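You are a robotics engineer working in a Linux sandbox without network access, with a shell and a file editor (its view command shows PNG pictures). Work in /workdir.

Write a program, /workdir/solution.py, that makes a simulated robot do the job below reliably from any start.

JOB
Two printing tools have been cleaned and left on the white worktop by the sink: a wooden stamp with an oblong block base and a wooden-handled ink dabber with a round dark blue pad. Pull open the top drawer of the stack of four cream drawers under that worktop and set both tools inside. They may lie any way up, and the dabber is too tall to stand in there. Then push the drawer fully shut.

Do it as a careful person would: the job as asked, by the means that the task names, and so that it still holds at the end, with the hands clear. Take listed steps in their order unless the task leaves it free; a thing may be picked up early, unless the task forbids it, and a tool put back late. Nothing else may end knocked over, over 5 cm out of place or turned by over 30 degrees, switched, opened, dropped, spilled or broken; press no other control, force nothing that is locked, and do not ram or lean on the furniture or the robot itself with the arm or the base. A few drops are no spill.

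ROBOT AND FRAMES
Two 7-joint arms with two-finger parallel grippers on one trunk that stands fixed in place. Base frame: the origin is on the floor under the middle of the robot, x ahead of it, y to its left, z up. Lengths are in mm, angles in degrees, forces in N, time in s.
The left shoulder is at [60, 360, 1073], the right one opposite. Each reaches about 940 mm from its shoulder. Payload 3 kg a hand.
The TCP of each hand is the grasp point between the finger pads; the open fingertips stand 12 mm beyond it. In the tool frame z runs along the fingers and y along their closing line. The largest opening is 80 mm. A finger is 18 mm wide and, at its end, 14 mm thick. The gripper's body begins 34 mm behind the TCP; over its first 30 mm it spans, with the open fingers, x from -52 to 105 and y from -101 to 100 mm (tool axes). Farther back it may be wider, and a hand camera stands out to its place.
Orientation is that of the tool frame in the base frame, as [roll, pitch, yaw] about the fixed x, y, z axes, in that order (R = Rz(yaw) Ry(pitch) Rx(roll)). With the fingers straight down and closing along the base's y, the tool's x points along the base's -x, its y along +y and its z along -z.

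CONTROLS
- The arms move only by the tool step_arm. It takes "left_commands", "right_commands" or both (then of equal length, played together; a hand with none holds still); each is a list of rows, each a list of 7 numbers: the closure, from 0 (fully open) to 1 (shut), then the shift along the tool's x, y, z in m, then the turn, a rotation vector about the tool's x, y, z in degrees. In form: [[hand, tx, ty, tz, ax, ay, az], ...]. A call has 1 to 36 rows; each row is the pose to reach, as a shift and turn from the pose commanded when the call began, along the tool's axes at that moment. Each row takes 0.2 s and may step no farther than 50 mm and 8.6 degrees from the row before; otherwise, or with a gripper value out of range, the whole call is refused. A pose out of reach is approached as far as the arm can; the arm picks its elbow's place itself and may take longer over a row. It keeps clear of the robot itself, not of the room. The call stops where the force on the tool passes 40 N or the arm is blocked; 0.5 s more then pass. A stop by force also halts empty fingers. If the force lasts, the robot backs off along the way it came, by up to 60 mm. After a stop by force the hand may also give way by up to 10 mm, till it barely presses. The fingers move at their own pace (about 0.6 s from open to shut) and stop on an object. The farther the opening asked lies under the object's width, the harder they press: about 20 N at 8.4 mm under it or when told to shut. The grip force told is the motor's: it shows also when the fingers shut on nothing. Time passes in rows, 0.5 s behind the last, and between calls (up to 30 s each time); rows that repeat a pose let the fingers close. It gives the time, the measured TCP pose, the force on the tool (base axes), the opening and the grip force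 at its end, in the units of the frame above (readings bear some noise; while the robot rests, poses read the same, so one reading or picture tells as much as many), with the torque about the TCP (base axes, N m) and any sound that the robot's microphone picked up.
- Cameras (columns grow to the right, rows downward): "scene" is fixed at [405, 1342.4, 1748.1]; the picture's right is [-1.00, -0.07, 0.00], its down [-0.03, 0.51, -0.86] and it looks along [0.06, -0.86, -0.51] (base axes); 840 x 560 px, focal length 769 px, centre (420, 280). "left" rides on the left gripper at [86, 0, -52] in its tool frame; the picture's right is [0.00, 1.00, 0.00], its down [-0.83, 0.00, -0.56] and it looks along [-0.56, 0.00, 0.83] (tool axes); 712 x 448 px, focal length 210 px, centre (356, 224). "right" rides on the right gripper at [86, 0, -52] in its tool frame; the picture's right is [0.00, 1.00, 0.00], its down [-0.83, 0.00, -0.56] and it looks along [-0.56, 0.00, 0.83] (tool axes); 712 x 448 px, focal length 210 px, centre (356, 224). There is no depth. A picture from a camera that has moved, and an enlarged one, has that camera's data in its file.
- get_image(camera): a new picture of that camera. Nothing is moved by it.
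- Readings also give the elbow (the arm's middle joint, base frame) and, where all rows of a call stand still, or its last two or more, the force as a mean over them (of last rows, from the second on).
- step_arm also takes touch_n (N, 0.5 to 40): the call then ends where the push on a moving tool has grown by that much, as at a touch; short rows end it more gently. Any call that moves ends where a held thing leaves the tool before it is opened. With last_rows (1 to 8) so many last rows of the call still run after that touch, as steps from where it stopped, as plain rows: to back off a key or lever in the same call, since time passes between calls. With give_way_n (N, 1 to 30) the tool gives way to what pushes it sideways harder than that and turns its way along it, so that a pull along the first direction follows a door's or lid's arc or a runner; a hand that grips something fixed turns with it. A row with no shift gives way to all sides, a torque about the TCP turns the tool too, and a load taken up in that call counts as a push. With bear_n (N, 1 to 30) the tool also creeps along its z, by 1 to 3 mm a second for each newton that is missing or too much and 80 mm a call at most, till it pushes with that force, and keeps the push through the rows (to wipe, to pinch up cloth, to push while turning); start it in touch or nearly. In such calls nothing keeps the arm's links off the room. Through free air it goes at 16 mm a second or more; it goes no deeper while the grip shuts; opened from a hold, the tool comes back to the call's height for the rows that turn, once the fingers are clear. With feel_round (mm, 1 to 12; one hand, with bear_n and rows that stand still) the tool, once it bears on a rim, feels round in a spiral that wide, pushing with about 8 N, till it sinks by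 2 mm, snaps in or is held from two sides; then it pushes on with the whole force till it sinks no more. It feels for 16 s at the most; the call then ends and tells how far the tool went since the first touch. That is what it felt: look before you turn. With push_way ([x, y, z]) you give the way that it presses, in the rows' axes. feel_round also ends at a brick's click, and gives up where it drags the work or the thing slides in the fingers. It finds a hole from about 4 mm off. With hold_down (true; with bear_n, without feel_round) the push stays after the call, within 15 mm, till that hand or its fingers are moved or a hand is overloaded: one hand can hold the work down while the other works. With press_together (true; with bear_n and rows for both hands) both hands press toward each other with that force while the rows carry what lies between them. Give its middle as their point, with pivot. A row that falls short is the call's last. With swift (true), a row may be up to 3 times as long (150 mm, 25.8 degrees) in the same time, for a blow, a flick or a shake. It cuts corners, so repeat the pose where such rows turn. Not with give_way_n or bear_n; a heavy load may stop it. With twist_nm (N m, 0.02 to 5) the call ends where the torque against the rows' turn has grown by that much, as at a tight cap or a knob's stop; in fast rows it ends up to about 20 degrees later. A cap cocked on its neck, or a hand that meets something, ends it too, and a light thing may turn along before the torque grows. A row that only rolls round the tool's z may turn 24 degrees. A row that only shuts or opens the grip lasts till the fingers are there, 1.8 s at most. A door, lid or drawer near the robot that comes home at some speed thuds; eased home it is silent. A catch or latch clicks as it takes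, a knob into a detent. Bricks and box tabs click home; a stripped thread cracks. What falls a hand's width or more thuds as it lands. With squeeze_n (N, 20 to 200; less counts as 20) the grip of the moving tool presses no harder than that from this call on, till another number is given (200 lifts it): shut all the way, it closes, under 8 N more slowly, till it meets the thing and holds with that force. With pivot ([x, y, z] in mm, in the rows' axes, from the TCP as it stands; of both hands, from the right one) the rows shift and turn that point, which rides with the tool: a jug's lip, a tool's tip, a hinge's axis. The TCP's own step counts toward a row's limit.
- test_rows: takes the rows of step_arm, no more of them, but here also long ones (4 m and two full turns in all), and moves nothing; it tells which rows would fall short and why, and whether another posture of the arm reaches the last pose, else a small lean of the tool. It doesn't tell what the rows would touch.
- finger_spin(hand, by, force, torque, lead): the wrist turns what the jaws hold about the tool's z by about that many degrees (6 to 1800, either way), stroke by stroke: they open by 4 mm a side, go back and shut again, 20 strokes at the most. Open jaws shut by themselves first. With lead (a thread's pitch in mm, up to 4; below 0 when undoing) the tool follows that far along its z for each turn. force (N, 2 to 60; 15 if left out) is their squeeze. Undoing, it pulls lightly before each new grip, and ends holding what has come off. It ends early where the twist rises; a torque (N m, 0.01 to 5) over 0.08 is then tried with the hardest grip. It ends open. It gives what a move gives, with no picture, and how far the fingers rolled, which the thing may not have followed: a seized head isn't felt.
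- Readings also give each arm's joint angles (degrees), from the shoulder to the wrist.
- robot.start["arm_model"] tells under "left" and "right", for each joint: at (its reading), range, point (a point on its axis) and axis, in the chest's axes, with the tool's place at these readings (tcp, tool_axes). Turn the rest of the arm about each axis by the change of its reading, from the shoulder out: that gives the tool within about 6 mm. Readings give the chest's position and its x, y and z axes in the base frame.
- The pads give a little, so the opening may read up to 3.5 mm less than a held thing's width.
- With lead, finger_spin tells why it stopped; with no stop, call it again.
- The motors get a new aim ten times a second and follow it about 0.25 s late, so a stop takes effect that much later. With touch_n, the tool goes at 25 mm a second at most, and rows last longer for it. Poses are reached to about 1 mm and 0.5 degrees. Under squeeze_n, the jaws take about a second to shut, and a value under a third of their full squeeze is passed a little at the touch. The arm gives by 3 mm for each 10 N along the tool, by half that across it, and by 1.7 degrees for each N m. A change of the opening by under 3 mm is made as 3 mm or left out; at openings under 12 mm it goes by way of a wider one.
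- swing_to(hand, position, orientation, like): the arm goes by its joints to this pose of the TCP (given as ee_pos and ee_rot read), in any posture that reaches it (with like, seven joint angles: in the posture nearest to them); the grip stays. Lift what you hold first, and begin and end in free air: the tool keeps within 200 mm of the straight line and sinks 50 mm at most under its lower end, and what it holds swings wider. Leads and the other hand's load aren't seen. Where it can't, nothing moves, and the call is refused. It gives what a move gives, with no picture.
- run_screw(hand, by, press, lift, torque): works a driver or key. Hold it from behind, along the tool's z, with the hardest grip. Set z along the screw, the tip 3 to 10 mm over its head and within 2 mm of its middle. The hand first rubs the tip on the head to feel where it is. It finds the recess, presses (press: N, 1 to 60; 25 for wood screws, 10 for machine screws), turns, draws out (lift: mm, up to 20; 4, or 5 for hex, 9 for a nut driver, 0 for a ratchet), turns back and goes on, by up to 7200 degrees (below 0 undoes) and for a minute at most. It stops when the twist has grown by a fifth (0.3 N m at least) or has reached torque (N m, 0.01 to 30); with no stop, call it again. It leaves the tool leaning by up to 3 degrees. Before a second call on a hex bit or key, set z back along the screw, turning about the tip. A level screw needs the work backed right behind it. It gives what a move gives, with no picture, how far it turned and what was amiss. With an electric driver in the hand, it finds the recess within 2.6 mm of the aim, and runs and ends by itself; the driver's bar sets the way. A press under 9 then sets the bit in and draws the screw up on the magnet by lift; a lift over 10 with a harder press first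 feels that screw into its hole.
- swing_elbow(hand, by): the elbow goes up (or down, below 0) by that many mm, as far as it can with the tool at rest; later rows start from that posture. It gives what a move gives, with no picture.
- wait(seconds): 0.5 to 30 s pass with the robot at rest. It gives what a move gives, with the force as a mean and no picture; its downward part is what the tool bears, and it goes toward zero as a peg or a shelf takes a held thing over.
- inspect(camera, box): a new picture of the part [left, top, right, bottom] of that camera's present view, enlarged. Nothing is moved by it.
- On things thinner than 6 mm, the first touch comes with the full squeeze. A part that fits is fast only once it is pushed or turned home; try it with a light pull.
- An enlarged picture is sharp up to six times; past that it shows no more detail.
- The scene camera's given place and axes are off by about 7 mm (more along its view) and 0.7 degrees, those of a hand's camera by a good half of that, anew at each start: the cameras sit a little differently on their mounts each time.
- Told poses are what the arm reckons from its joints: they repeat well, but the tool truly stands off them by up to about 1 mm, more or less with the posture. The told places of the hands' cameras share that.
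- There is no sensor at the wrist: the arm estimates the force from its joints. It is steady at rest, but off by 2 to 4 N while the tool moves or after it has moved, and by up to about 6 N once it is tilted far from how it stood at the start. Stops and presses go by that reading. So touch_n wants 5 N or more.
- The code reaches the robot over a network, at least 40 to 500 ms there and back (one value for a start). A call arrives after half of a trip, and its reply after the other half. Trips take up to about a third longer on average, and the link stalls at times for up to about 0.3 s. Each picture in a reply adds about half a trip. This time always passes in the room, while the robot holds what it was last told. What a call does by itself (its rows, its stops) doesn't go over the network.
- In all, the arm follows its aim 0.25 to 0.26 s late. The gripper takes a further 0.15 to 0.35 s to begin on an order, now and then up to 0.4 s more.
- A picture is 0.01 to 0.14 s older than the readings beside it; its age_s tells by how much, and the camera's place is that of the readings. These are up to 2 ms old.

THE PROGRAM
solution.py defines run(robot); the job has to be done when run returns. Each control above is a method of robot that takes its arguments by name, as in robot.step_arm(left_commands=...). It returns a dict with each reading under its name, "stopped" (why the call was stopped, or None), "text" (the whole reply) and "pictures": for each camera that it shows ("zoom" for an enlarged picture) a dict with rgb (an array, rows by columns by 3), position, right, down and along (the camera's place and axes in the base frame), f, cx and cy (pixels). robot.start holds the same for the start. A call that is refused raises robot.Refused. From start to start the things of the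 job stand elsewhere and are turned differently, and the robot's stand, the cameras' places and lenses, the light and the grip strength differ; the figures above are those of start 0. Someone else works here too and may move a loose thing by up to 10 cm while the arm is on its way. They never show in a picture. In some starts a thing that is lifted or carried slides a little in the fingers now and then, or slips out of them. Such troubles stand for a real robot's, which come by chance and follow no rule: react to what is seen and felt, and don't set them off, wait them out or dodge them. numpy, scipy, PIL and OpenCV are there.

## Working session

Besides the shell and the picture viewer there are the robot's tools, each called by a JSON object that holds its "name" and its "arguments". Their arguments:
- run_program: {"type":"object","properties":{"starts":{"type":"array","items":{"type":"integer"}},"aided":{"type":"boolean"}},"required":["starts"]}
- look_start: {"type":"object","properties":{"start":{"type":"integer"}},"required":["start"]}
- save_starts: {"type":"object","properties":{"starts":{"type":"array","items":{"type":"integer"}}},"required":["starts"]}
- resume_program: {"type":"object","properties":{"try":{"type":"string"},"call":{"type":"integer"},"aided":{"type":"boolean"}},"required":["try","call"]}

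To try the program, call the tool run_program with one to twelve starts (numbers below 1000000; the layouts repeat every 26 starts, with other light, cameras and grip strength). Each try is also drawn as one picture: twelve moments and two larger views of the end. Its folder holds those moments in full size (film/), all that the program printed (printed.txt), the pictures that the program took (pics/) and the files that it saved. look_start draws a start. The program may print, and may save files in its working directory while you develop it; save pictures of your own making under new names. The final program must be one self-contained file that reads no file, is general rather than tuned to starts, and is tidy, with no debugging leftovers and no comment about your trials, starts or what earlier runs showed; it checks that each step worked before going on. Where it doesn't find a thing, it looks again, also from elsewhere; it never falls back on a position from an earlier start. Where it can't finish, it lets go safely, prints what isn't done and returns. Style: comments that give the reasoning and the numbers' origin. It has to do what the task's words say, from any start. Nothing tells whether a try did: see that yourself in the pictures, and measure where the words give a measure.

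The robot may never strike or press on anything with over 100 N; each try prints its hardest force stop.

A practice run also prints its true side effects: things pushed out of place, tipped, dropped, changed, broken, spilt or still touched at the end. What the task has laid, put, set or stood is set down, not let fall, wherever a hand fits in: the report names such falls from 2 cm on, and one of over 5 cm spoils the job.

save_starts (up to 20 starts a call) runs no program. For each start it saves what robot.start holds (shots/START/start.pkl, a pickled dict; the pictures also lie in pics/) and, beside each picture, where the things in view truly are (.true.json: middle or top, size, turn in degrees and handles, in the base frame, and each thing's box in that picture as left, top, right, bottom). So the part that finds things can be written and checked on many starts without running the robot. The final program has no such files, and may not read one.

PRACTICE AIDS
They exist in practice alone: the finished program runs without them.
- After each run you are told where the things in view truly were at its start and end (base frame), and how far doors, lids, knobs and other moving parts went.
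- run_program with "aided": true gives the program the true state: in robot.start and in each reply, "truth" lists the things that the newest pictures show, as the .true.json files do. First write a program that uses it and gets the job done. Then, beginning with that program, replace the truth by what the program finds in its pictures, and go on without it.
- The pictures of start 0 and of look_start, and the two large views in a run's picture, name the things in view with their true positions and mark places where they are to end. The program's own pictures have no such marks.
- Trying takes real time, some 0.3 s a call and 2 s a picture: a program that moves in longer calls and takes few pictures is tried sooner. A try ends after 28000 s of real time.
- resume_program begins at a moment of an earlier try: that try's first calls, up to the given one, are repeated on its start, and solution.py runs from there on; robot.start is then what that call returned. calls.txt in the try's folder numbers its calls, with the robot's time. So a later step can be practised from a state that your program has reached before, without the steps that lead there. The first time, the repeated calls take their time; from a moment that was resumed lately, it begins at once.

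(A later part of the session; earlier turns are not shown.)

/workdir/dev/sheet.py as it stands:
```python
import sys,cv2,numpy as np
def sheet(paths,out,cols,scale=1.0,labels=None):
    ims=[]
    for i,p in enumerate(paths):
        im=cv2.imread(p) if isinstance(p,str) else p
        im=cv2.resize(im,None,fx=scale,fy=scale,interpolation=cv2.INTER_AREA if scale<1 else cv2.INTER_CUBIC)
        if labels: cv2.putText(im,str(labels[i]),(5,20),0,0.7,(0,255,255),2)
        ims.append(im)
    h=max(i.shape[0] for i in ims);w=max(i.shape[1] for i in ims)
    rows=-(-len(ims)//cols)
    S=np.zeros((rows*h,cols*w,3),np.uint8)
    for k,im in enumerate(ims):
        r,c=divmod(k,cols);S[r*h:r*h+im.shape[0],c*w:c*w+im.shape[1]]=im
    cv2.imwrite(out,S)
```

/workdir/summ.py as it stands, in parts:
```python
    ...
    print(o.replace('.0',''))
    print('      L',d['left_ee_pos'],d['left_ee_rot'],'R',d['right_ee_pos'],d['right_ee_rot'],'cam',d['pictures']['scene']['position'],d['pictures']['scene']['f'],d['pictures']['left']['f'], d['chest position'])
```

View /workdir/dev/a.png

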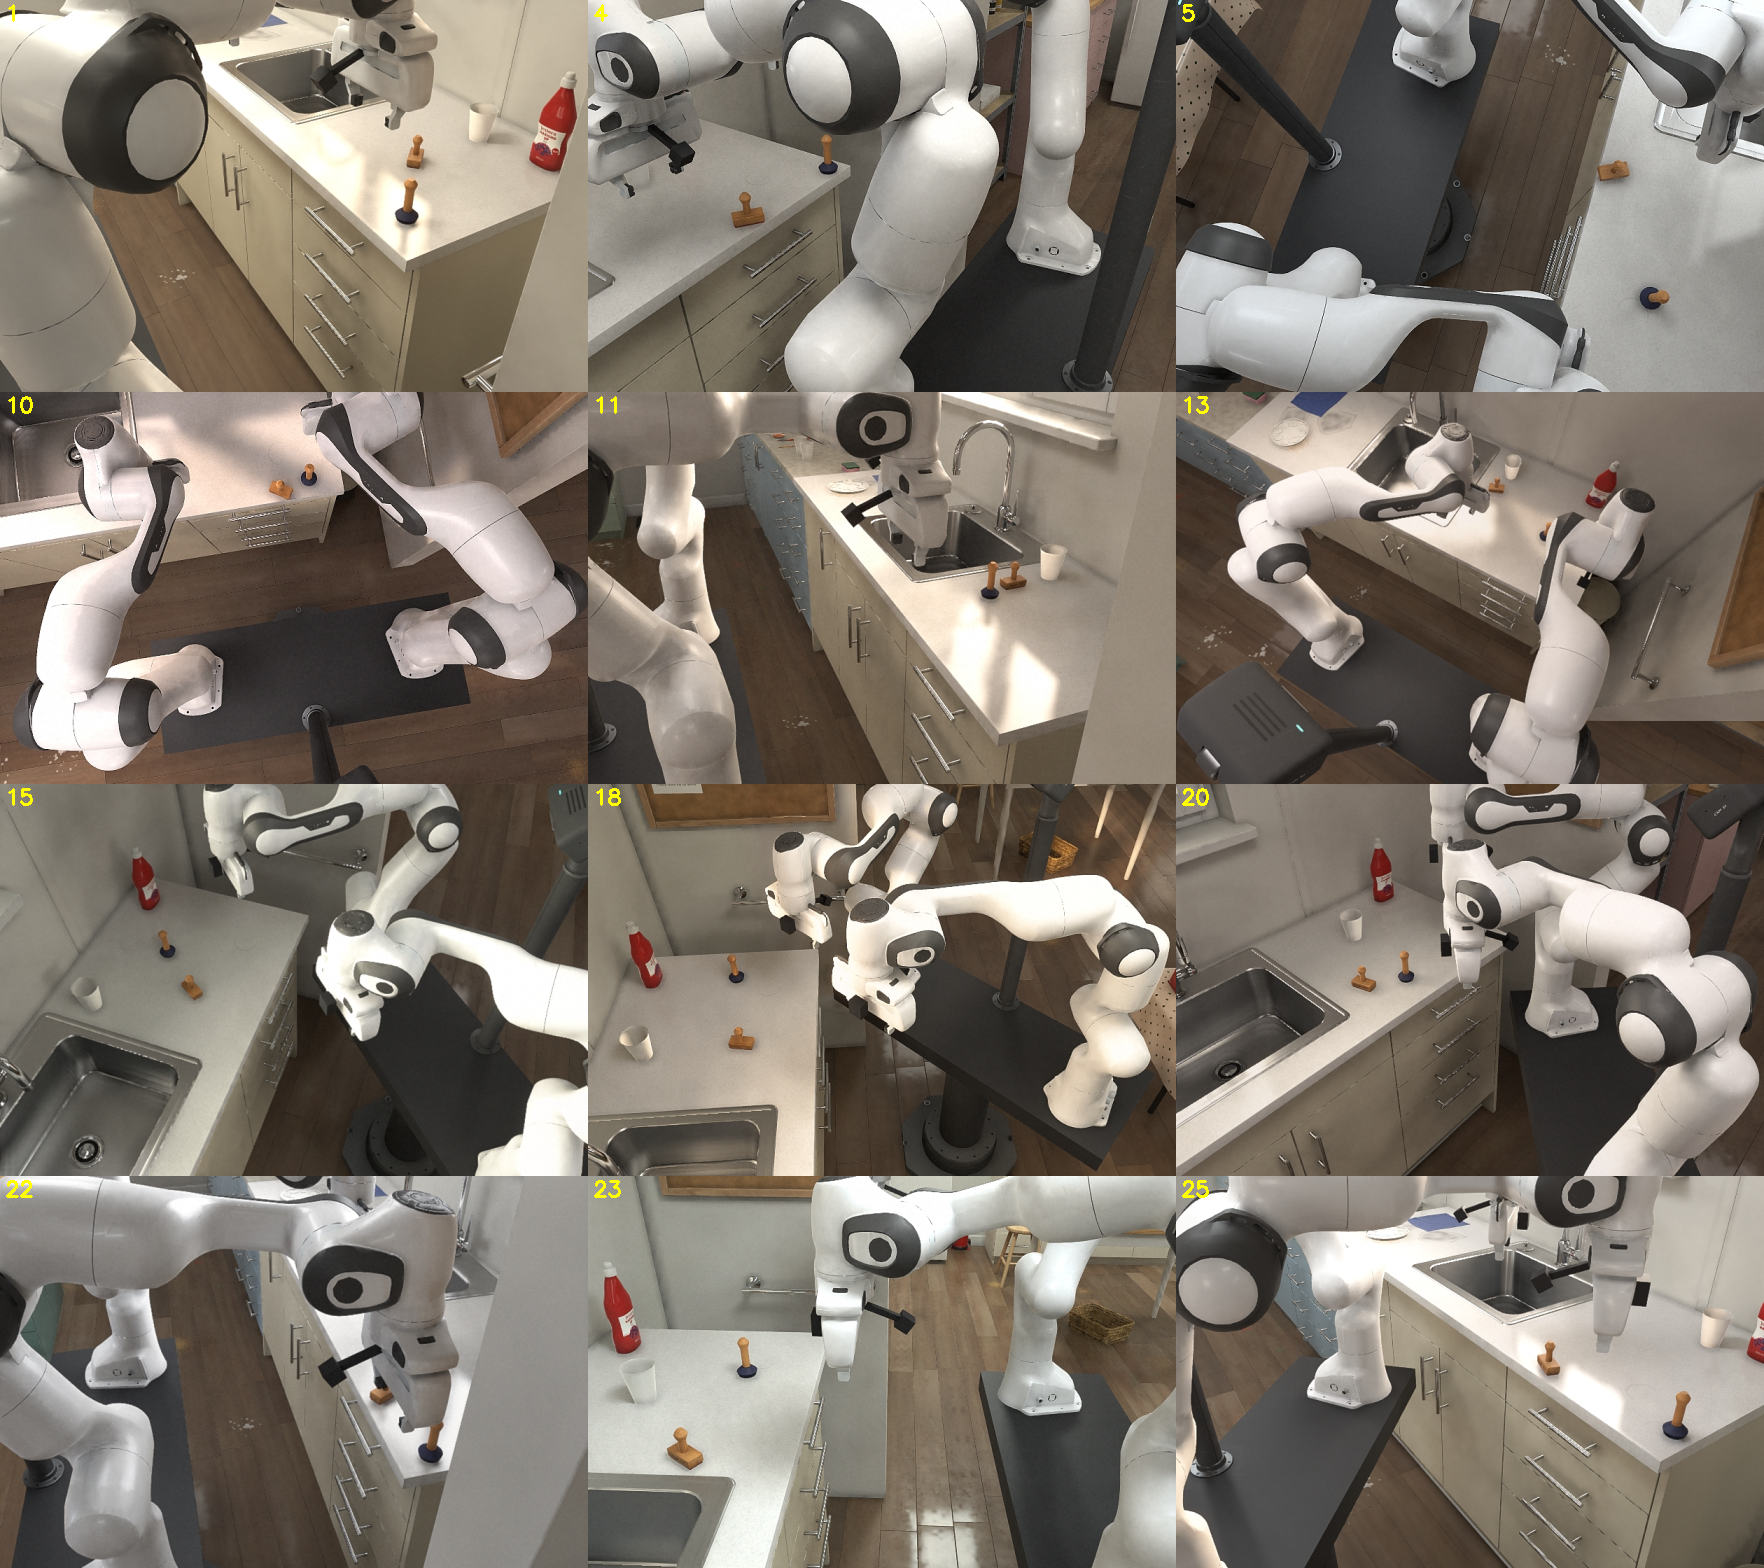

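View /workdir/dev/b.png

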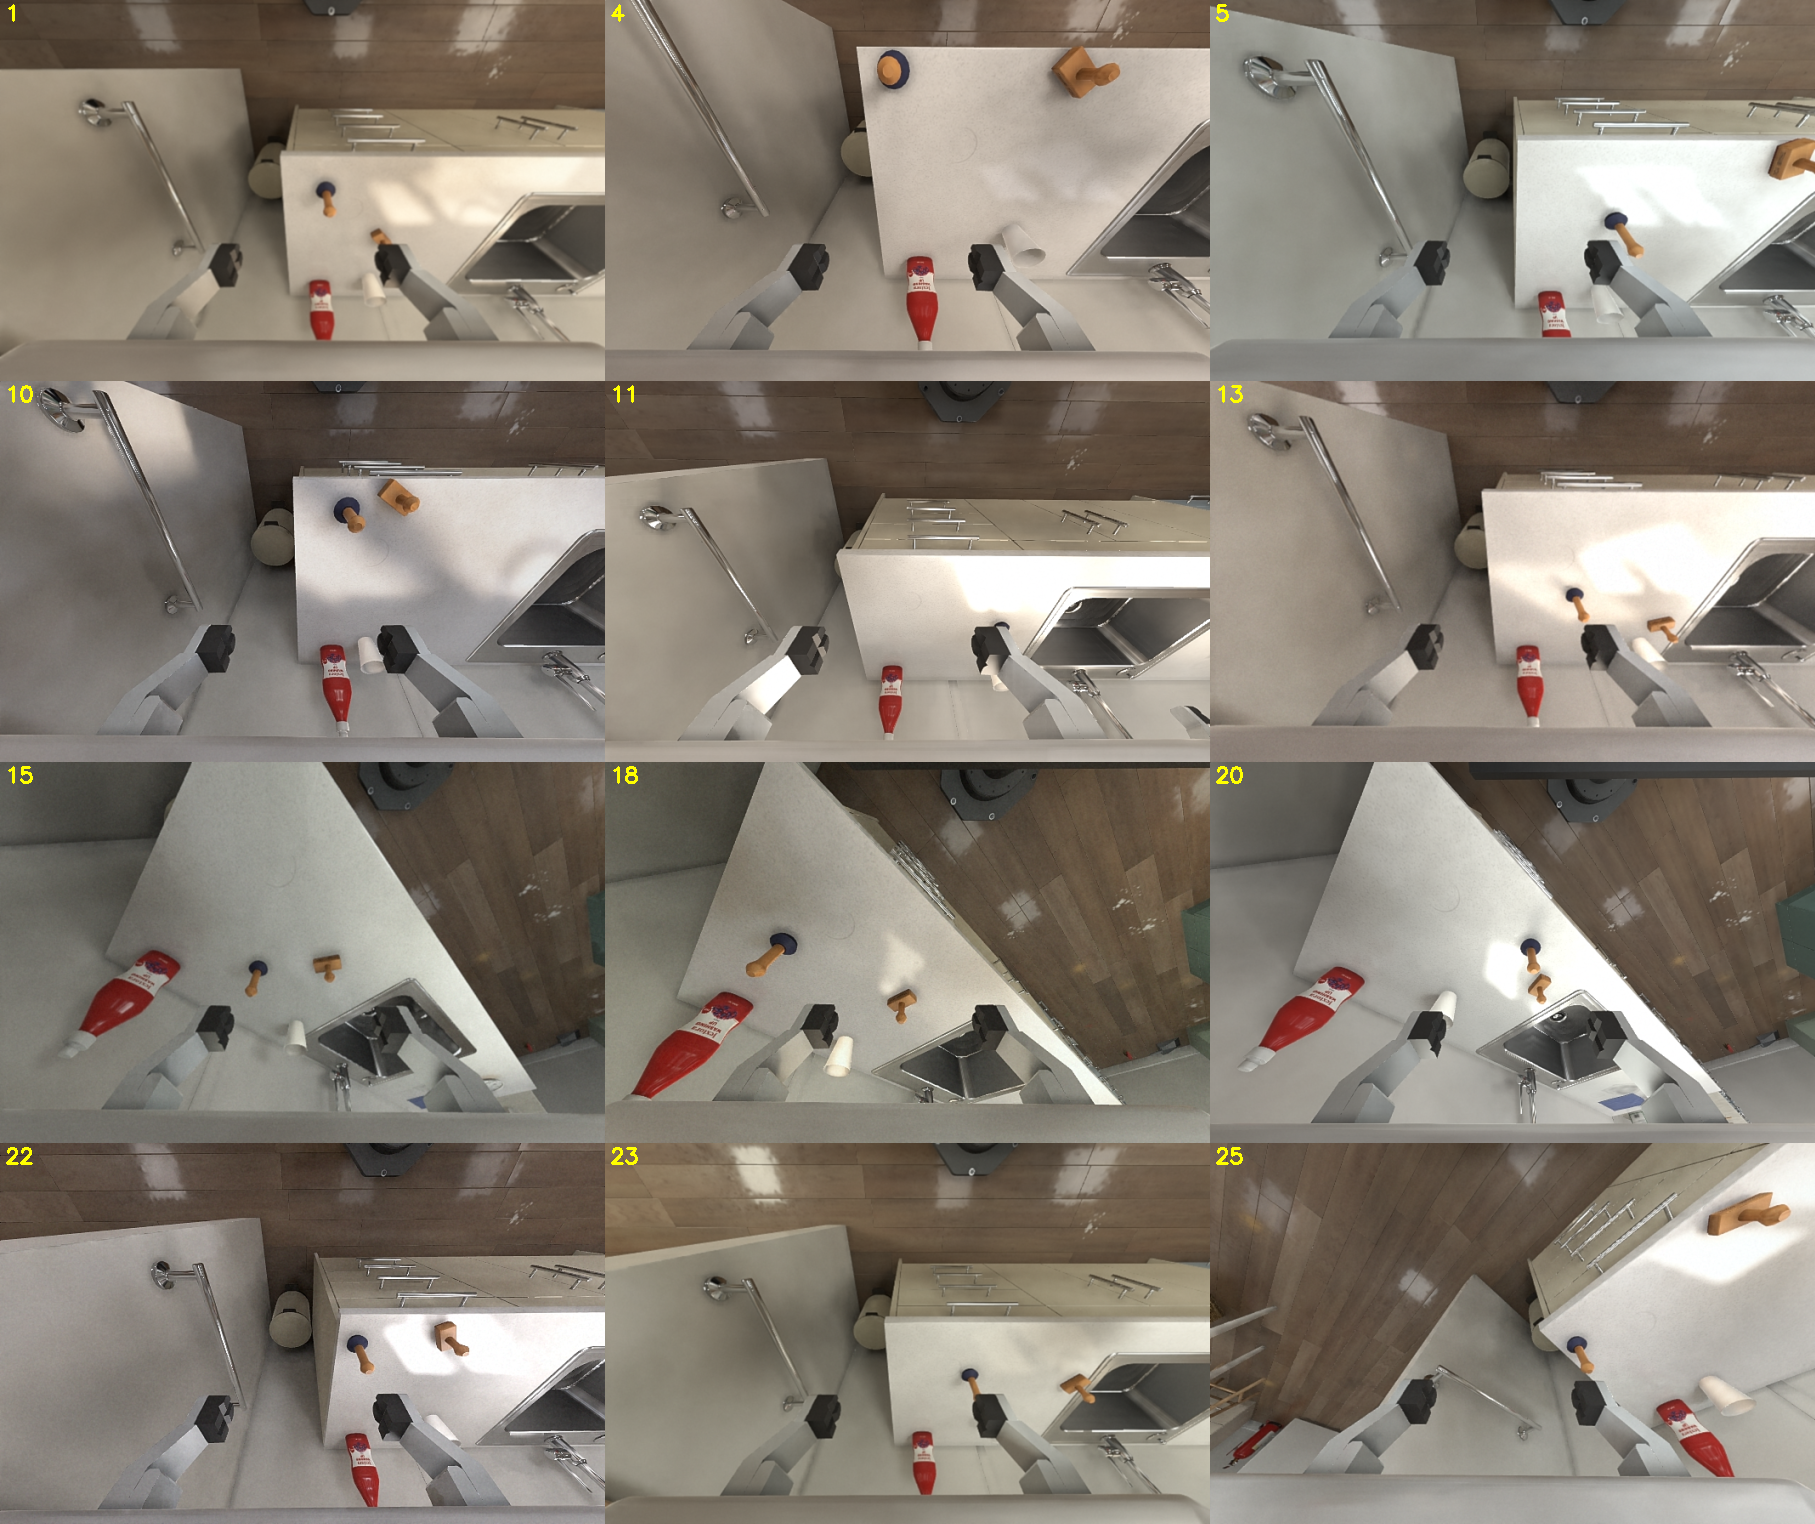

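```bash
cd /workdir; cat > dev/geo.py <<'E'
import pickle,json,numpy as np,cv2
def load(s):
    d=pickle.load(open(f'/workdir/shots/{s}/start.pkl','rb'))
    T={}
    for c in ('scene','left','right'):
        for t in json.load(open(f'/workdir/shots/{s}/pics/000_{c}.true.json'))['things']: T[t['name']]=t
    return d,T
def cab(T):
    t=T['top sink unit drawer'];u=-np.array(t['axis'],float);u/=np.linalg.norm(u)
    v=np.cross([0,0,1],u);o=np.array(t['handles'][0],float);o[2]=0
    return o,u,v
def proj(p,P):
    d=np.asarray(P,float)-p['position'];z=d@p['along']
    z=np.where(z>1,z,np.nan)
    return np.stack([p['cx']+p['f']*(d@p['right'])/z,p['cy']+p['f']*(d@p['down'])/z],-1)
def rect(p,o,a,b,ar,br,res,grid=50):
    A=np.arange(ar[0],ar[1],res*np.sign(ar[1]-ar[0]));B=np.arange(br[0],br[1],res*np.sign(br[1]-br[0]))
    P=o+A[None,:,None]*a+B[:,None,None]*b
    q=np.nan_to_num(proj(p,P),nan=-10).astype(np.float32)-0.5
    im=cv2.remap(np.ascontiguousarray(p['rgb'][...,::-1]),q[...,0],q[...,1],cv2.INTER_CUBIC)
    if grid:
        ov=im.copy()
        for g in range(-2000,2000,grid):
            if min(ar)<=g<=max(ar):
                i=int(abs(g-ar[0])/res);cv2.line(ov,(i,0),(i,im.shape[0]),(0,255,0),1)
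                if g%(2*grid)==0: cv2.putText(im,str(g),(i+1,12),0,0.4,(255,0,0),1);cv2.putText(ov,str(g),(i+1,12),0,0.4,(255,0,0),1)
            if min(br)<=g<=max(br):
                i=int(abs(g-br[0])/res);cv2.line(ov,(0,i),(im.shape[1],i),(0,255,0),1)
                cv2.putText(im,str(g),(1,i-1),0,0.4,(255,0,0),1);cv2.putText(ov,str(g),(1,i-1),0,0.4,(255,0,0),1)
        im=cv2.addWeighted(im,0.8,ov,0.2,0)
    return im
E
python3 -c "
import sys; sys.path.insert(0,'dev')
from geo import *
from sheet import sheet
Z=np.array([0,0,1.])
ims=[]
for s,c in [(4,'scene'),(25,'scene')]:
    d,T=load(s);o,u,v=cab(T)
    ims.append(rect(d['pictures'][c],o+32*u,v,Z,(400,-400),(1000,400),1))
for s,c in [(23,'right'),(11,'right')]:
    d,T=load(s);o,u,v=cab(T)
    ims.append(rect(d['pictures'][c],o+910*Z,v,u,(600,-400),(700,-100),1.25))
sheet(ims,'dev/a.png',2)
ims=[]
for s,c in [(10,'scene'),(26,'scene'),(18,'scene'),(5,'scene')]:
    d,T=load(s)
    ims.append(rect(d['pictures'][c],740*Z,np.array([0,1.,0]),np.array([1.,0,0]),(650,-650),(500,-300),1.5))
sheet(ims,'dev/b.png',2)
"
```

```text
(no output)
```

View /workdir/dev/a.png

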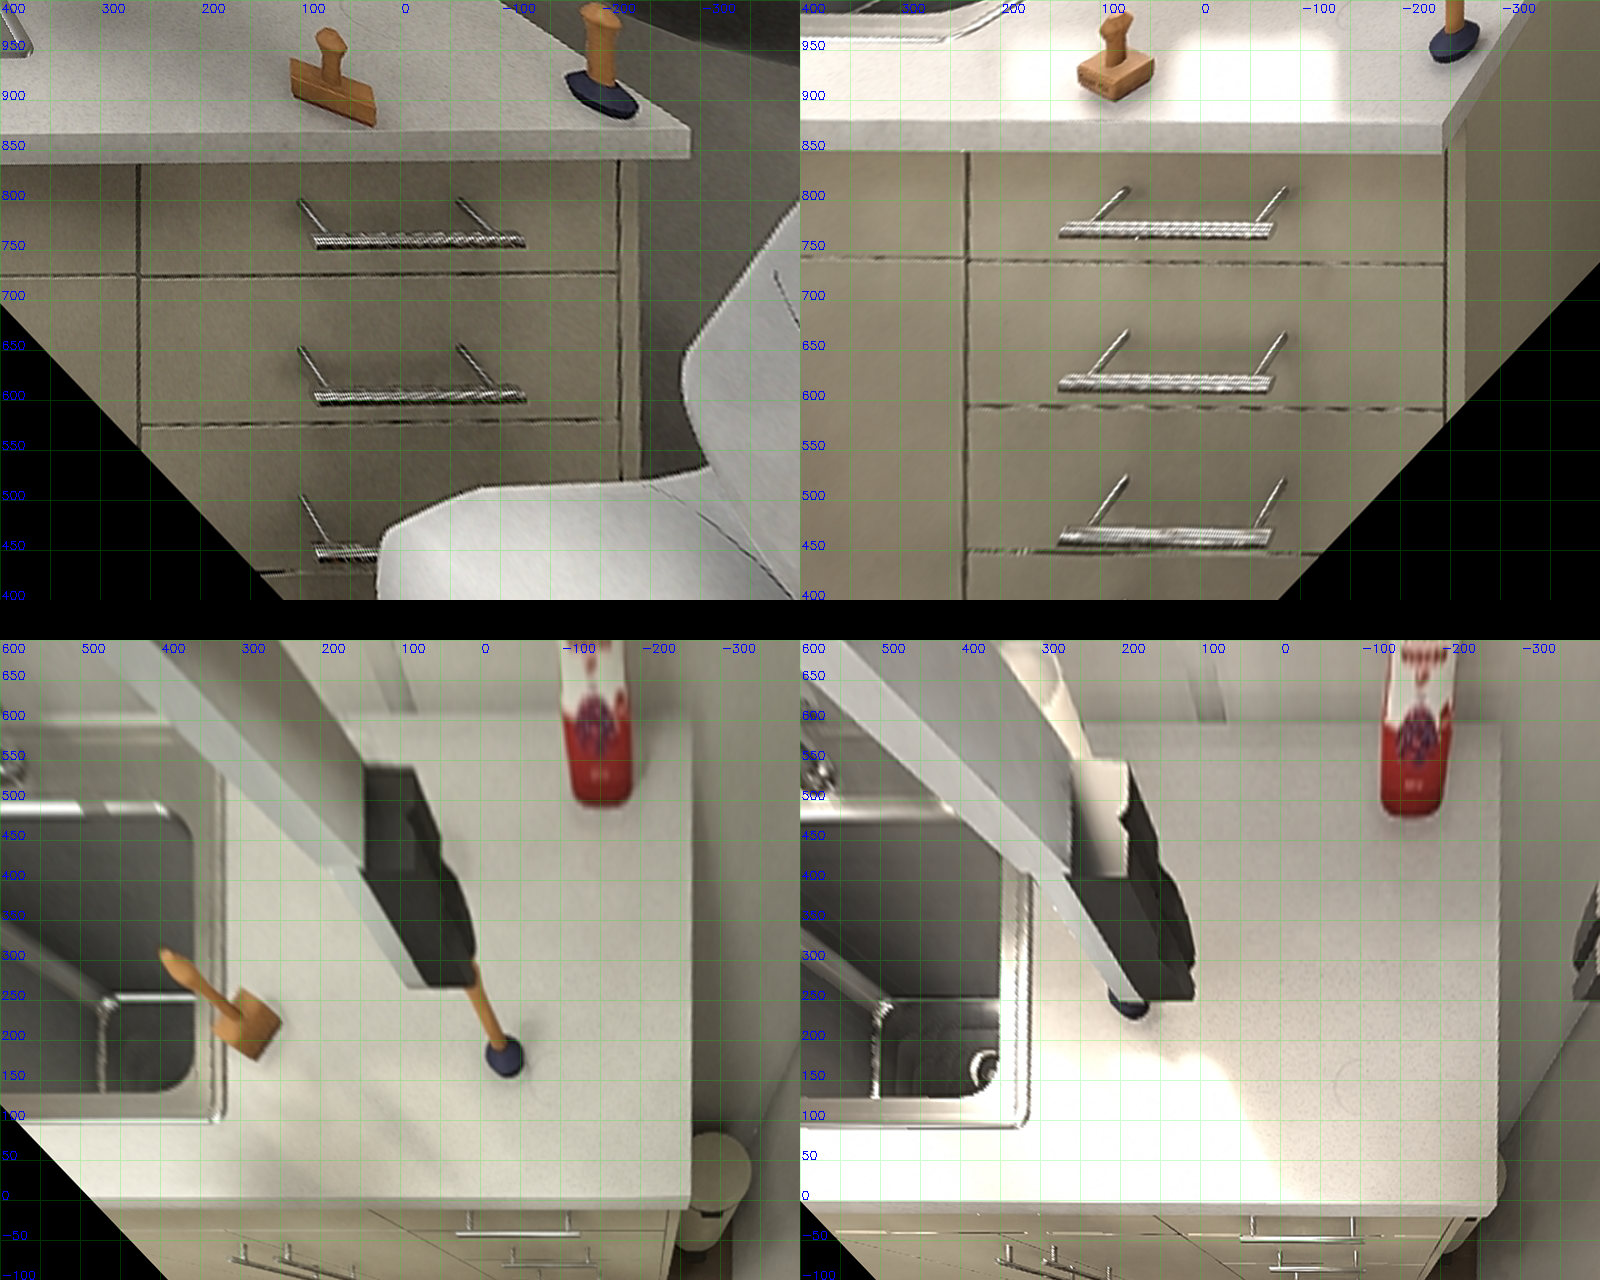

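View /workdir/dev/b.png

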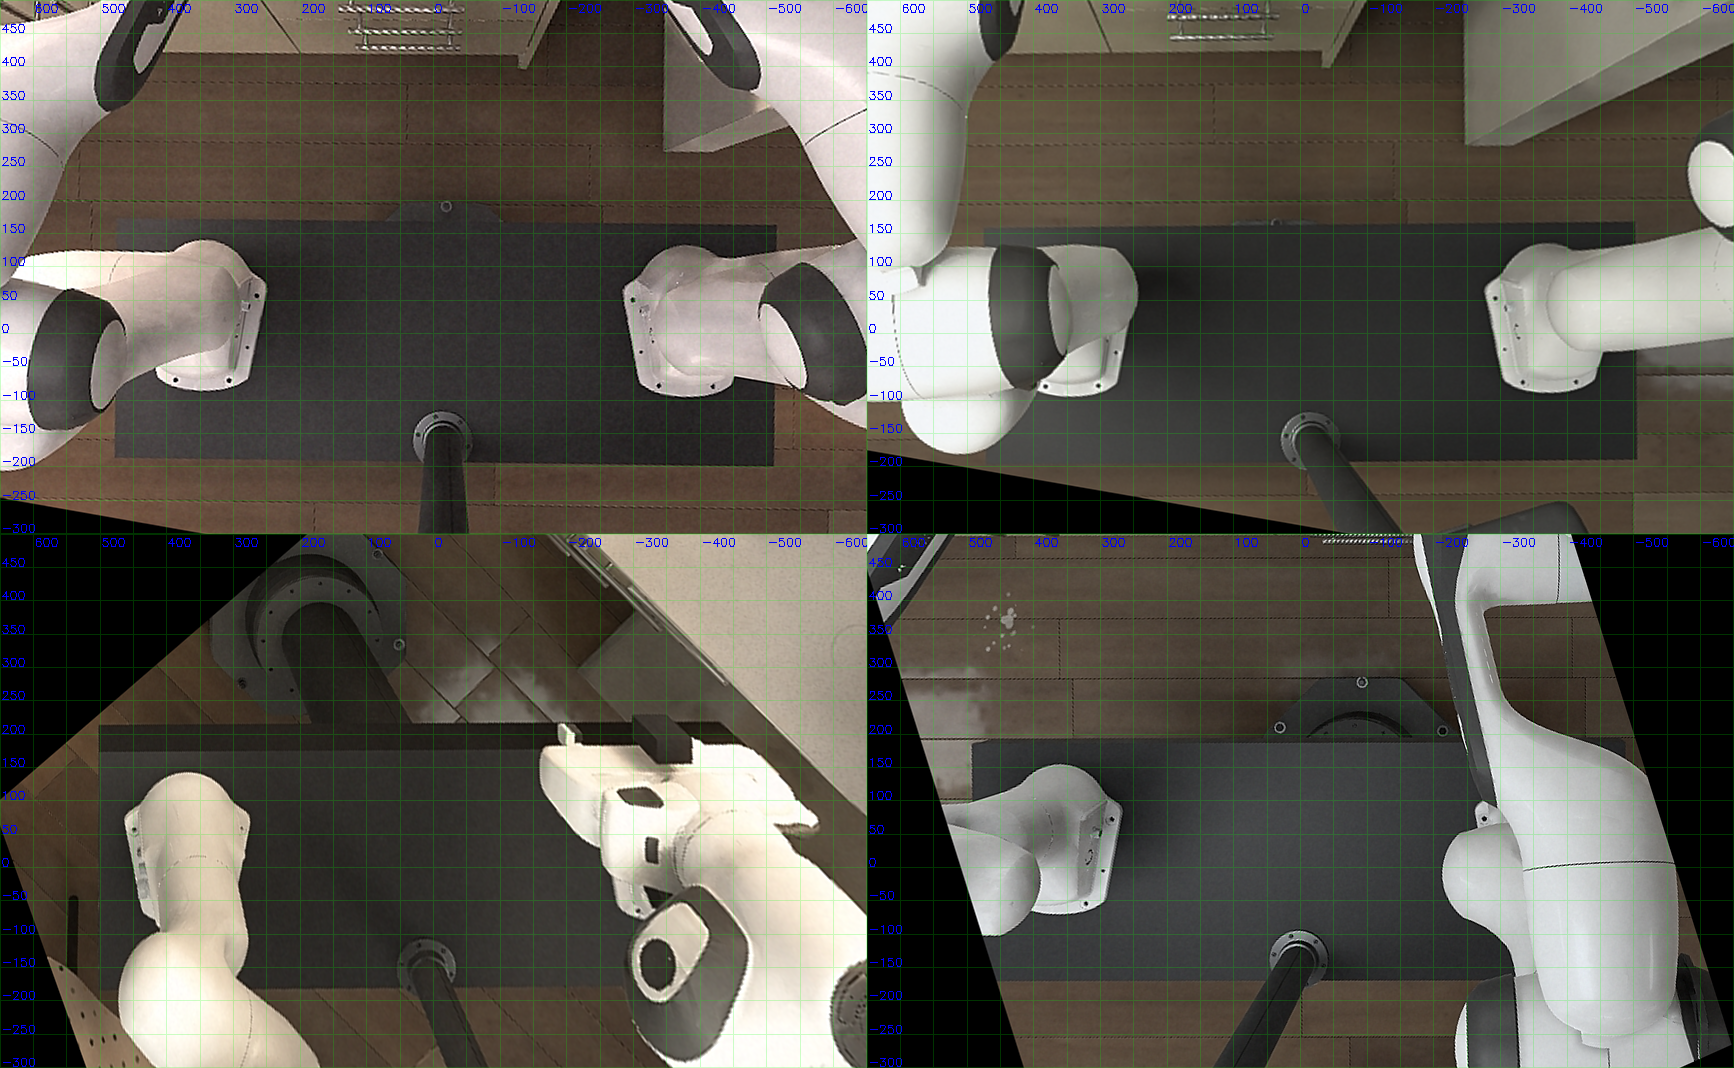

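```bash
cd /workdir; cat > dev/lib0.py <<'E'
import numpy as np, cv2, pickle
from scipy.spatial.transform import Rotation as Rot
Z=np.array([0,0,1.])
def unit(a): a=np.asarray(a,float); return a/np.linalg.norm(a)
def rotm(axis,deg): return Rot.from_rotvec(unit(axis)*np.radians(deg)).as_matrix()
def frame(z,xhint):
    z=unit(z); x=unit(xhint-z*(np.dot(xhint,z))); return np.column_stack([x,np.cross(z,x),z])
class Kin:
    def __init__(s,start,side):
        m=start['arm_model'][side]; c=np.array(start['chest position'])
        s.at=np.array(m['at']); s.lo,s.hi=np.array(m['range']).T
        s.pt=np.array(m['point'])+c; s.ax=np.array([unit(a) for a in m['axis']])
        s.tcp=np.array(m['tcp'])+c; s.R=np.array(m['tool_axes']).T
        s.K=np.array([[[0,-a[2],a[1]],[a[2],0,-a[0]],[-a[1],a[0],0]] for a in s.ax]); s.K2=s.K@s.K
    def fk(s,q):
        R=np.eye(3);t=np.zeros(3);P=[];A=[]
        for i in range(7):
            P.append(R@s.pt[i]+t);A.append(R@s.ax[i])
            a=np.radians(q[i]-s.at[i]);Ri=np.eye(3)+np.sin(a)*s.K[i]+(1-np.cos(a))*s.K2[i]
            t=t+R@(s.pt[i]-Ri@s.pt[i]);R=R@Ri
        return R@s.tcp+t,R@s.R,np.array(P),np.array(A)
    def ik(s,p,R,q,n=80,margin=5):
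        q=np.array(q,float)
        for _ in range(n):
            p0,R0,P,A=s.fk(q)
            e=np.r_[(p-p0)/300,Rot.from_matrix(R@R0.T).as_rotvec()]
            if np.abs(e).max()<2e-3: return q
            J=np.vstack([np.cross(A,p0-P).T/300,A.T])
            d=np.degrees(J.T@np.linalg.solve(J@J.T+0.003*np.eye(6),e))
            q=np.clip(q+d*min(1,20/np.abs(d).max()),s.lo+margin,s.hi-margin)
        return None
class Bot:
    def __init__(s,robot):
        s.r=robot; s.last=robot.start; s.grip={'left':0.,'right':0.}; s.n=0
    def pose(s,h):
        return np.array(s.last[h+'_ee_pos'],float),Rot.from_euler('xyz',s.last[h+'_ee_rot'],degrees=True).as_matrix()
    def show(s,h,tag=''):
        l=s.last; print(tag,h,l['time_s'],l[h+'_ee_pos'],l[h+'_ee_rot'],'F',l[h+'_force'],'gap',l[h+'_finger_gap'],l[h+'_gripper_force'],'q',l[h+'_joint angles'],'el',l[h+'_elbow'],'STOP',l['stopped'])
    def rows(s,h,way,step=40,ang=7):
        p,R=s.pose(h);out=[]
        for p1,R1 in way:
            rv=Rot.from_matrix(R.T@R1).as_rotvec()
            n=int(max(1,np.ceil(max(np.linalg.norm(p1-p)/step,np.degrees(np.linalg.norm(rv))/ang))))
            for k in range(1,n+1): out.append((p+(p1-p)*k/n,R@Rot.from_rotvec(rv*k/n).as_matrix()))
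            p,R=p1,R1
        return out
    def enc(s,h,poses):
        p,R=s.pose(h)
        return [[s.grip[h],*(R.T@(a-p)/1000).tolist(),*Rot.from_matrix(R.T@b).as_rotvec(degrees=True).tolist()] for a,b in poses]
    def move(s,h,way,step=40,ang=7,tag='',**kw):
        poses=s.rows(h,way,step,ang)
        for i in range(0,len(poses),20):
            s.last=s.r.step_arm(**{h+'_commands':s.enc(h,poses[i:i+20])},**kw)
            if s.last['stopped']: break
        s.show(h,tag); print('    err',np.round(s.pose(h)[0]-way[-1][0],1)); return s.last
    def setgrip(s,h,g,**kw):
        s.grip[h]=g; s.last=s.r.step_arm(**{h+'_commands':[[g,0,0,0,0,0,0]]*3},**kw); s.show(h,'grip')
    def swing(s,h,p,R,like=None):
        kw={} if like is None else {'like':[float(x) for x in like]}
        s.last=s.r.swing_to(hand=h,position=[float(x) for x in p],orientation=Rot.from_matrix(R).as_euler('xyz',degrees=True).tolist(),**kw); s.show(h,'swing')
    def pic(s,c,name=None):
        r=s.r.get_image(camera=c); p=r['pictures'][c]
        if name: pickle.dump(p,open(name+'.pkl','wb'))
        return p
def truth(d):
    return {t['name']:t for t in d['truth']}
def cab(T):
    t=T['top sink unit drawer'];u=-unit(t['axis'])
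    v=np.cross(Z,u);o=np.array(t['handles'][0],float);o[2]=0
    return o,u,v
E
cat > dev/t1.py <<'E'
import sys; sys.path.insert(0,'dev')
from geo import load
from lib0 import *
np.set_printoptions(precision=0,suppress=True,linewidth=200)
rng=np.random.default_rng(0)
for s in (15,0,5):
  d,T=load(s);o,u,v=cab(T)
  for side in ('left','right'):
    k=Kin(d,side)
    for th in (15,):
      for psi in (-45,-20,0,20,45):
        for flip in (1,-1):
            dz=np.cos(np.radians(th))*u-np.sin(np.radians(th))*Z
            z=np.cos(np.radians(psi))*dz+np.sin(np.radians(psi))*v
            R=frame(z,flip*v)
            # follow from the start posture
            p0,R0,_,_=k.fk(k.at);q=k.at;rv=Rot.from_matrix(R0.T@R).as_rotvec()
            p=o+805*Z
            for t in np.linspace(0,1,15):
                q=k.ik(p0+(p-60*u-p0)*t,R0@Rot.from_rotvec(rv*t).as_matrix(),q)
                if q is None: break
            if q is None: continue
            q0=k.ik(p,R,q)
            if q0 is None: continue
            q=q0;m=0
            for pull in range(0,300,20):
                q1=k.ik(p-pull*u,R,q)
                if q1 is None: break
                q=q1;m=pull
            print(s,side,th,psi,flip,q0,m,q,k.fk(q)[2][3],k.fk(q)[2][4])
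E
python3 dev/t1.py
```

```text
15 left 15 -45 -1 [ 58.  56.   9.  88. 142.  45. -64.] 240 [ 56.  35.  16. 136. 159.  67. -84.] [ 177.  144. 1288.] [177. -17. 929.]
15 left 15 0 1 [  66.   55.    8.   88. -141.   46.   61.] 280 [  78.   33.   16.  137. -130.   74.   75.] [  87.  123. 1296.] [ 29. -34. 941.]
15 left 15 20 1 [  72.   59.    8.   82. -115.   60.   45.] 280 [  84.   37.   16.  127. -105.   80.   66.] [  64.  105. 1276.] [-14. -75. 936.]
15 left 15 45 1 [ 79.  74.   7.  56. -92.  82.  28.] 280 [ 88.  47.  16. 110. -81.  95.  57.] [  47.   75. 1233.] [ -51. -146.  923.]
0 left 15 -45 -1 [ 15.  32.   1. 140. 149.  72. -76.] 200 [ 13.  27.  12. 169. 159.  91. -90.] [ 266.  296. 1318.] [233. 269. 928.]
0 left 15 0 1 [   7.   34.   25.  140. -148.   74.   73.] 280 [  24.   36.   48.  164. -112.  102.   89.] [ 245.  210. 1297.] [ 95. 125. 944.]
0 left 15 20 1 [  19.   36.   22.  132. -120.   80.   66.] 280 [ 35.  35.  42. 153. -88.  98.  86.] [ 219.  182. 1296.] [105.  59. 941.]
0 left 15 45 1 [ 29.  44.  18. 117. -92.  91.  58.] 280 [ 42.  39.  34. 138. -66. 101.  81.] [ 218.  158. 1275.] [144. -13. 930.]
0 right 15 -45 -1 [ 57.  69.   8.  65. -77.  99.  36.] 280 [ 69.  57.  20.  89. -62. 112.  58.] [ 144.  -62. 1178.] [118. 236. 924.]
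0 right 15 -20 -1 [ 50.  54.  10.  93. -97.  78.  49.] 280 [ 66.  47.  23. 111. -80.  97.  64.] [ 147.  -90. 1235.] [ 92. 157. 935.]
0 right 15 0 -1 [  45.   47.   11.  106. -120.   66.   61.] 280 [ 61.  40.  25. 125. -99.  88.  70.] [ 156. -115. 1266.] [ 94.  93. 939.]
0 right 15 20 -1 [  37.   44.   13.  112. -147.   58.   74.] 280 [  53.   36.   28.  136. -122.   84.   77.] [ 176. -139. 1284.] [113.  33. 937.]
5 left 15 -20 1 [  37.   38.   15.  126. -148.   65.   78.] 280 [  54.   35.   33.  144. -117.   89.   82.] [ 162.  141. 1293.] [ 61.   7. 938.]
5 left 15 0 1 [  44.   40.   13.  119. -120.   71.   67.] 280 [ 62.  38.  30. 133. -94.  92.  76.] [ 142.  120. 1279.] [ 44. -55. 941.]
5 left 15 20 1 [ 50.  46.  12. 108. -97.  80.  57.] 280 [ 66.  43.  27. 120. -75.  99.  70.] [ 134.   98. 1253.] [  46. -119.  938.]
5 left 15 45 1 [ 56.  58.  10.  86. -75.  98.  46.] 280 [ 69.  52.  23. 101. -56. 111.  66.] [ 136.   72. 1207.] [  77. -198.  927.]
5 right 15 -45 -1 [ 28.  47.  27. 116. -90. 100.  60.] 280 [ 42.  47.  42. 130. -63. 111.  84.] [ 226. -136. 1243.] [ 97.  62. 929.]
5 right 15 -20 -1 [  15.   41.   35.  133. -116.   91.   64.] 280 [ 34.  47.  52. 145. -85. 111.  87.] [ 244. -158. 1252.] [ 55. -12. 941.]
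5 right 15 0 -1 [  -3.   41.   43.  143. -145.   86.   65.] 280 [  20.   56.   60.  158. -111.  122.   84.] [ 305. -197. 1216.] [ 45. -86. 943.]
```

```bash
cd /workdir; cat > dev/e1.py <<'E'
def run(robot):
    b=Bot(robot);T=truth(robot.start);o,u,v=cab(T);h='left'
    H=o+805*Z
    def Rh(th,psi=0):
        dz=np.cos(np.radians(th))*u-np.sin(np.radians(th))*Z
        return frame(np.cos(np.radians(psi))*dz+np.sin(np.radians(psi))*v,v)
    p,R=b.pose(h)
    pre=H-90*u
    b.move(h,[(np.r_[pre[:2],1100],R),(np.r_[pre[:2],1000],Rh(50)),(pre+60*Z,Rh(30)),(pre,Rh(15))],tag='pre')
    b.pic('left','pre');b.pic('scene','pre_s')
    b.setgrip(h,0.5)
    b.move(h,[(H,Rh(15))],tag='in',touch_n=10)
    b.pic('left','at')
    b.setgrip(h,1,squeeze_n=40)
    b.setgrip(h,1)
    for d in range(25,260,25):
        r=b.move(h,[(H-d*u,Rh(min(15+d*0.2,35)))],tag=f'pull{d}',touch_n=25)
        if r['stopped']: print(r['text']); break
    b.pic('scene','open_s')
    p,R=b.pose('right')
    Rd=frame(-Z,-u)
    b.move('right',[(o-30*u+1150*Z,Rd)],tag='look'); b.pic('right','in1')
    b.move('right',[(o-30*u+1030*Z,Rd)],tag='look'); b.pic('right','in2')
    b.move('right',[(o+70*u+1100*Z,Rd)],tag='look'); b.pic('right','in3')
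    b.pic('scene','open_s2')
E
cat dev/lib0.py dev/e1.py > solution.py
```

```text
(no output)
```

{"name": "run_program", "arguments": {"starts": [15,0], "aided": true}}

```text
start 15: the program crashed; ended at 5 s after 2 calls; force stops 0; side effects: none; picture: runs/003_start15/film.png
truly, at the start (base frame, mm): top sink unit drawer middle [503.0, -541.0, 788.0], slid to 0.0 (shut 0.0, open 455.0); thank you stamp middle [578.0, -437.0, 945.0], turned -77.0 degrees; ink dabber middle [596.0, -605.0, 957.0], turned -48.0 degrees; washing-up liquid middle [580.0, -835.0, 1022.0], turned -135.0 degrees
truly, at the end (base frame, mm): top sink unit drawer middle [503.0, -541.0, 788.0], slid to 0.0 (shut 0.0, open 455.0); thank you stamp middle [578.0, -437.0, 945.0], turned -77.0 degrees; ink dabber middle [596.0, -605.0, 957.0], turned -48.0 degrees; washing-up liquid middle [580.0, -835.0, 1022.0], turned -135.0 degrees
truly, parts that move: top sink unit drawer slides from 0 (shut) to 455 (open) mm: 0 at the start, 0 to 0 on the way, 0 at the end
Traceback (most recent call last):
  File "solution.py", line 79, in run
    b.move(h,[(np.r_[pre[:2],1100],R),(np.r_[pre[:2],1000],Rh(50)),(pre+60*Z,Rh(30)),(pre,Rh(15))],tag='pre')
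    ~~~~~~^^^^^^^^^^^^^^^^^^^^^^^^^^^^^^^^^^^^^^^^^^^^^^^^^^^^^^^^^^^^^^^^^^^^^^^^^^^^^^^^^^^^^^^^^^^^^^^^^^^
  File "solution.py", line 53, in move
    s.last=s.r.step_arm(**{h+'_commands':s.enc(h,poses[i:i+20])},**kw)
           ~~~~~~~~~~~~^^^^^^^^^^^^^^^^^^^^^^^^^^^^^^^^^^^^^^^^^^^^^^^
Refused: row 1 steps farther than a row can; nothing moved

start 0: the program ran to its end; ended at 45 s after 27 calls; force stops 0; side effects: sink unit u3 drawer4 is still touched; picture: runs/003_start0/film.png
truly, at the start (base frame, mm): top sink unit drawer middle [788.0, 123.0, 788.0], slid to 0.0 (shut 0.0, open 455.0); thank you stamp middle [745.0, 106.0, 945.0], turned 147.0 degrees; ink dabber middle [872.0, -42.0, 957.0], turned 164.0 degrees
truly, at the end (base frame, mm): top sink unit drawer middle [538.0, 123.0, 788.0], slid to 250.3 (shut 0.0, open 455.0); thank you stamp middle [745.0, 106.0, 945.0], turned 147.0 degrees; top sink unit drawer inside top [603.0, 123.0, 768.0], turned -90.0 degrees; ink dabber middle [872.0, -42.0, 957.0], turned 164.0 degrees
truly, parts that move: top sink unit drawer slides from 0 (shut) to 455 (open) mm: 0 at the start, 0 to 250.3 on the way, 250.3 at the end; second sink unit drawer slides from 0 (shut) to 455 (open) mm: 0 at the start, 0 to 0 on the way, 0 at the end; third sink unit drawer slides from 0 (shut) to 455 (open) mm: 0 at the start, 0 to 0 on the way, 0 at the end
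 -146.2, 72.2, 69.0] el [291.0, 319.9, 1299.8] STOP None
    err [ 2.3 -0.3 -0.4]
pull50 left 22.8 [501.8, 122.9, 804.5] [115.3, 0.2, 89.7] F [5.0, -2.3, -11.0] gap 11.9 19.7 q [-2.9, 29.5, 36.5, 145.7, -142.9, 65.9, 68.6] el [276.0, 322.1, 1315.2] STOP None
    err [-0.2 -0.1 -0.5]
pull75 left 24.6 [477.4, 123.0, 804.4] [119.9, 0.1, 90.0] F [5.6, -2.1, -9.3] gap 11.9 19.8 q [-3.7, 26.6, 38.4, 148.0, -139.0, 61.2, 68.0] el [262.1, 322.1, 1326.9] STOP None
    err [ 0.4  0.  -0.6]
pull100 left 26.4 [451.9, 122.9, 804.9] [125.0, 0.0, 90.0] F [6.4, -2.5, -13.1] gap 11.7 19.7 q [-4.6, 23.5, 40.3, 150.1, -135.1, 55.6, 67.1] el [247.8, 322.0, 1337.9] STOP None
    err [-0.1 -0.1 -0.1]
pull125 left 28.1 [427.7, 123.1, 804.9] [125.0, 0.1, 90.0] F [6.9, -2.1, -15.4] gap 11.7 19.5 q [-3.5, 22.0, 41.9, 153.1, -133.3, 57.1, 69.0] el [237.8, 316.1, 1343.0] STOP None
    err [ 0.7  0.1 -0.1]
pull150 left 29.9 [401.4, 123.0, 805.0] [125.0, 0.0, 90.0] F [5.6, -1.2, -13.5] gap 11.7 20.1 q [-3.6, 20.9, 44.9, 156.3, -131.0, 59.2, 70.5] el [231.0, 312.2, 1347.0] STOP None
    err [-0.6  0.   0. ]
pull175 left 31.7 [377.4, 123.0, 805.0] [125.0, 0.0, 90.0] F [5.9, -2.7, -15.8] gap 11.7 19.9 q [-2.1, 19.7, 46.8, 158.9, -128.4, 60.6, 72.3] el [222.0, 305.9, 1350.9] STOP None
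    err [0.4 0.  0. ]
pull200 left 33.5 [352.4, 123.0, 805.1] [125.0, 0.0, 90.0] F [6.1, -2.8, -17.3] gap 11.7 20.2 q [-0.3, 18.7, 48.9, 161.3, -125.3, 62.1, 74.1] el [213.1, 298.8, 1355.0] STOP None
    err [0.4 0.  0.1]
pull225 left 35.4 [327.1, 123.0, 804.9] [125.0, 0.0, 90.0] F [6.9, -3.3, -16.9] gap 11.7 20.5 q [1.7, 17.9, 51.3, 163.5, -121.8, 63.5, 75.9] el [204.0, 291.0, 1357.8] STOP None
    err [ 0.1  0.  -0.1]
pull250 left 37.1 [301.3, 122.8, 805.1] [125.1, 0.0, 90.0] F [5.6, -2.6, -21.7] gap 11.7 19.8 q [4.0, 17.3, 53.8, 165.4, -117.7, 64.8, 77.7] el [194.9, 283.9, 1360.0] STOP None
    err [-0.7 -0.2  0.1]
look right 39.7 [520.9, 123.7, 1149.6] [-179.9, -0.1, -180.0] F [-0.3, -0.7, -0.1] gap 79.9 0.0 q [32.7, 21.3, 17.4, 79.0, -6.3, 80.8, 50.0] el [204.9, -237.9, 1339.1] STOP None
    err [-1.1  0.7 -0.4]
look right 41.7 [522.9, 123.0, 1030.2] [-180.0, -0.1, -180.0] F [-0.3, -0.1, 0.1] gap 79.9 0.1 q [32.2, 23.9, 16.6, 92.9, -7.3, 64.4, 50.6] el [217.0, -232.9, 1329.9] STOP None
    err [0.9 0.  0.2]
look right 43.6 [621.8, 123.2, 1101.8] [179.8, 0.3, -179.8] F [-0.5, -1.1, 0.6] gap 79.9 0.0 q [32.4, 39.0, 14.2, 58.0, -9.0, 83.6, 44.3] el [269.9, -202.9, 1267.9] STOP None
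    err [-0.2  0.2  1.8]
```

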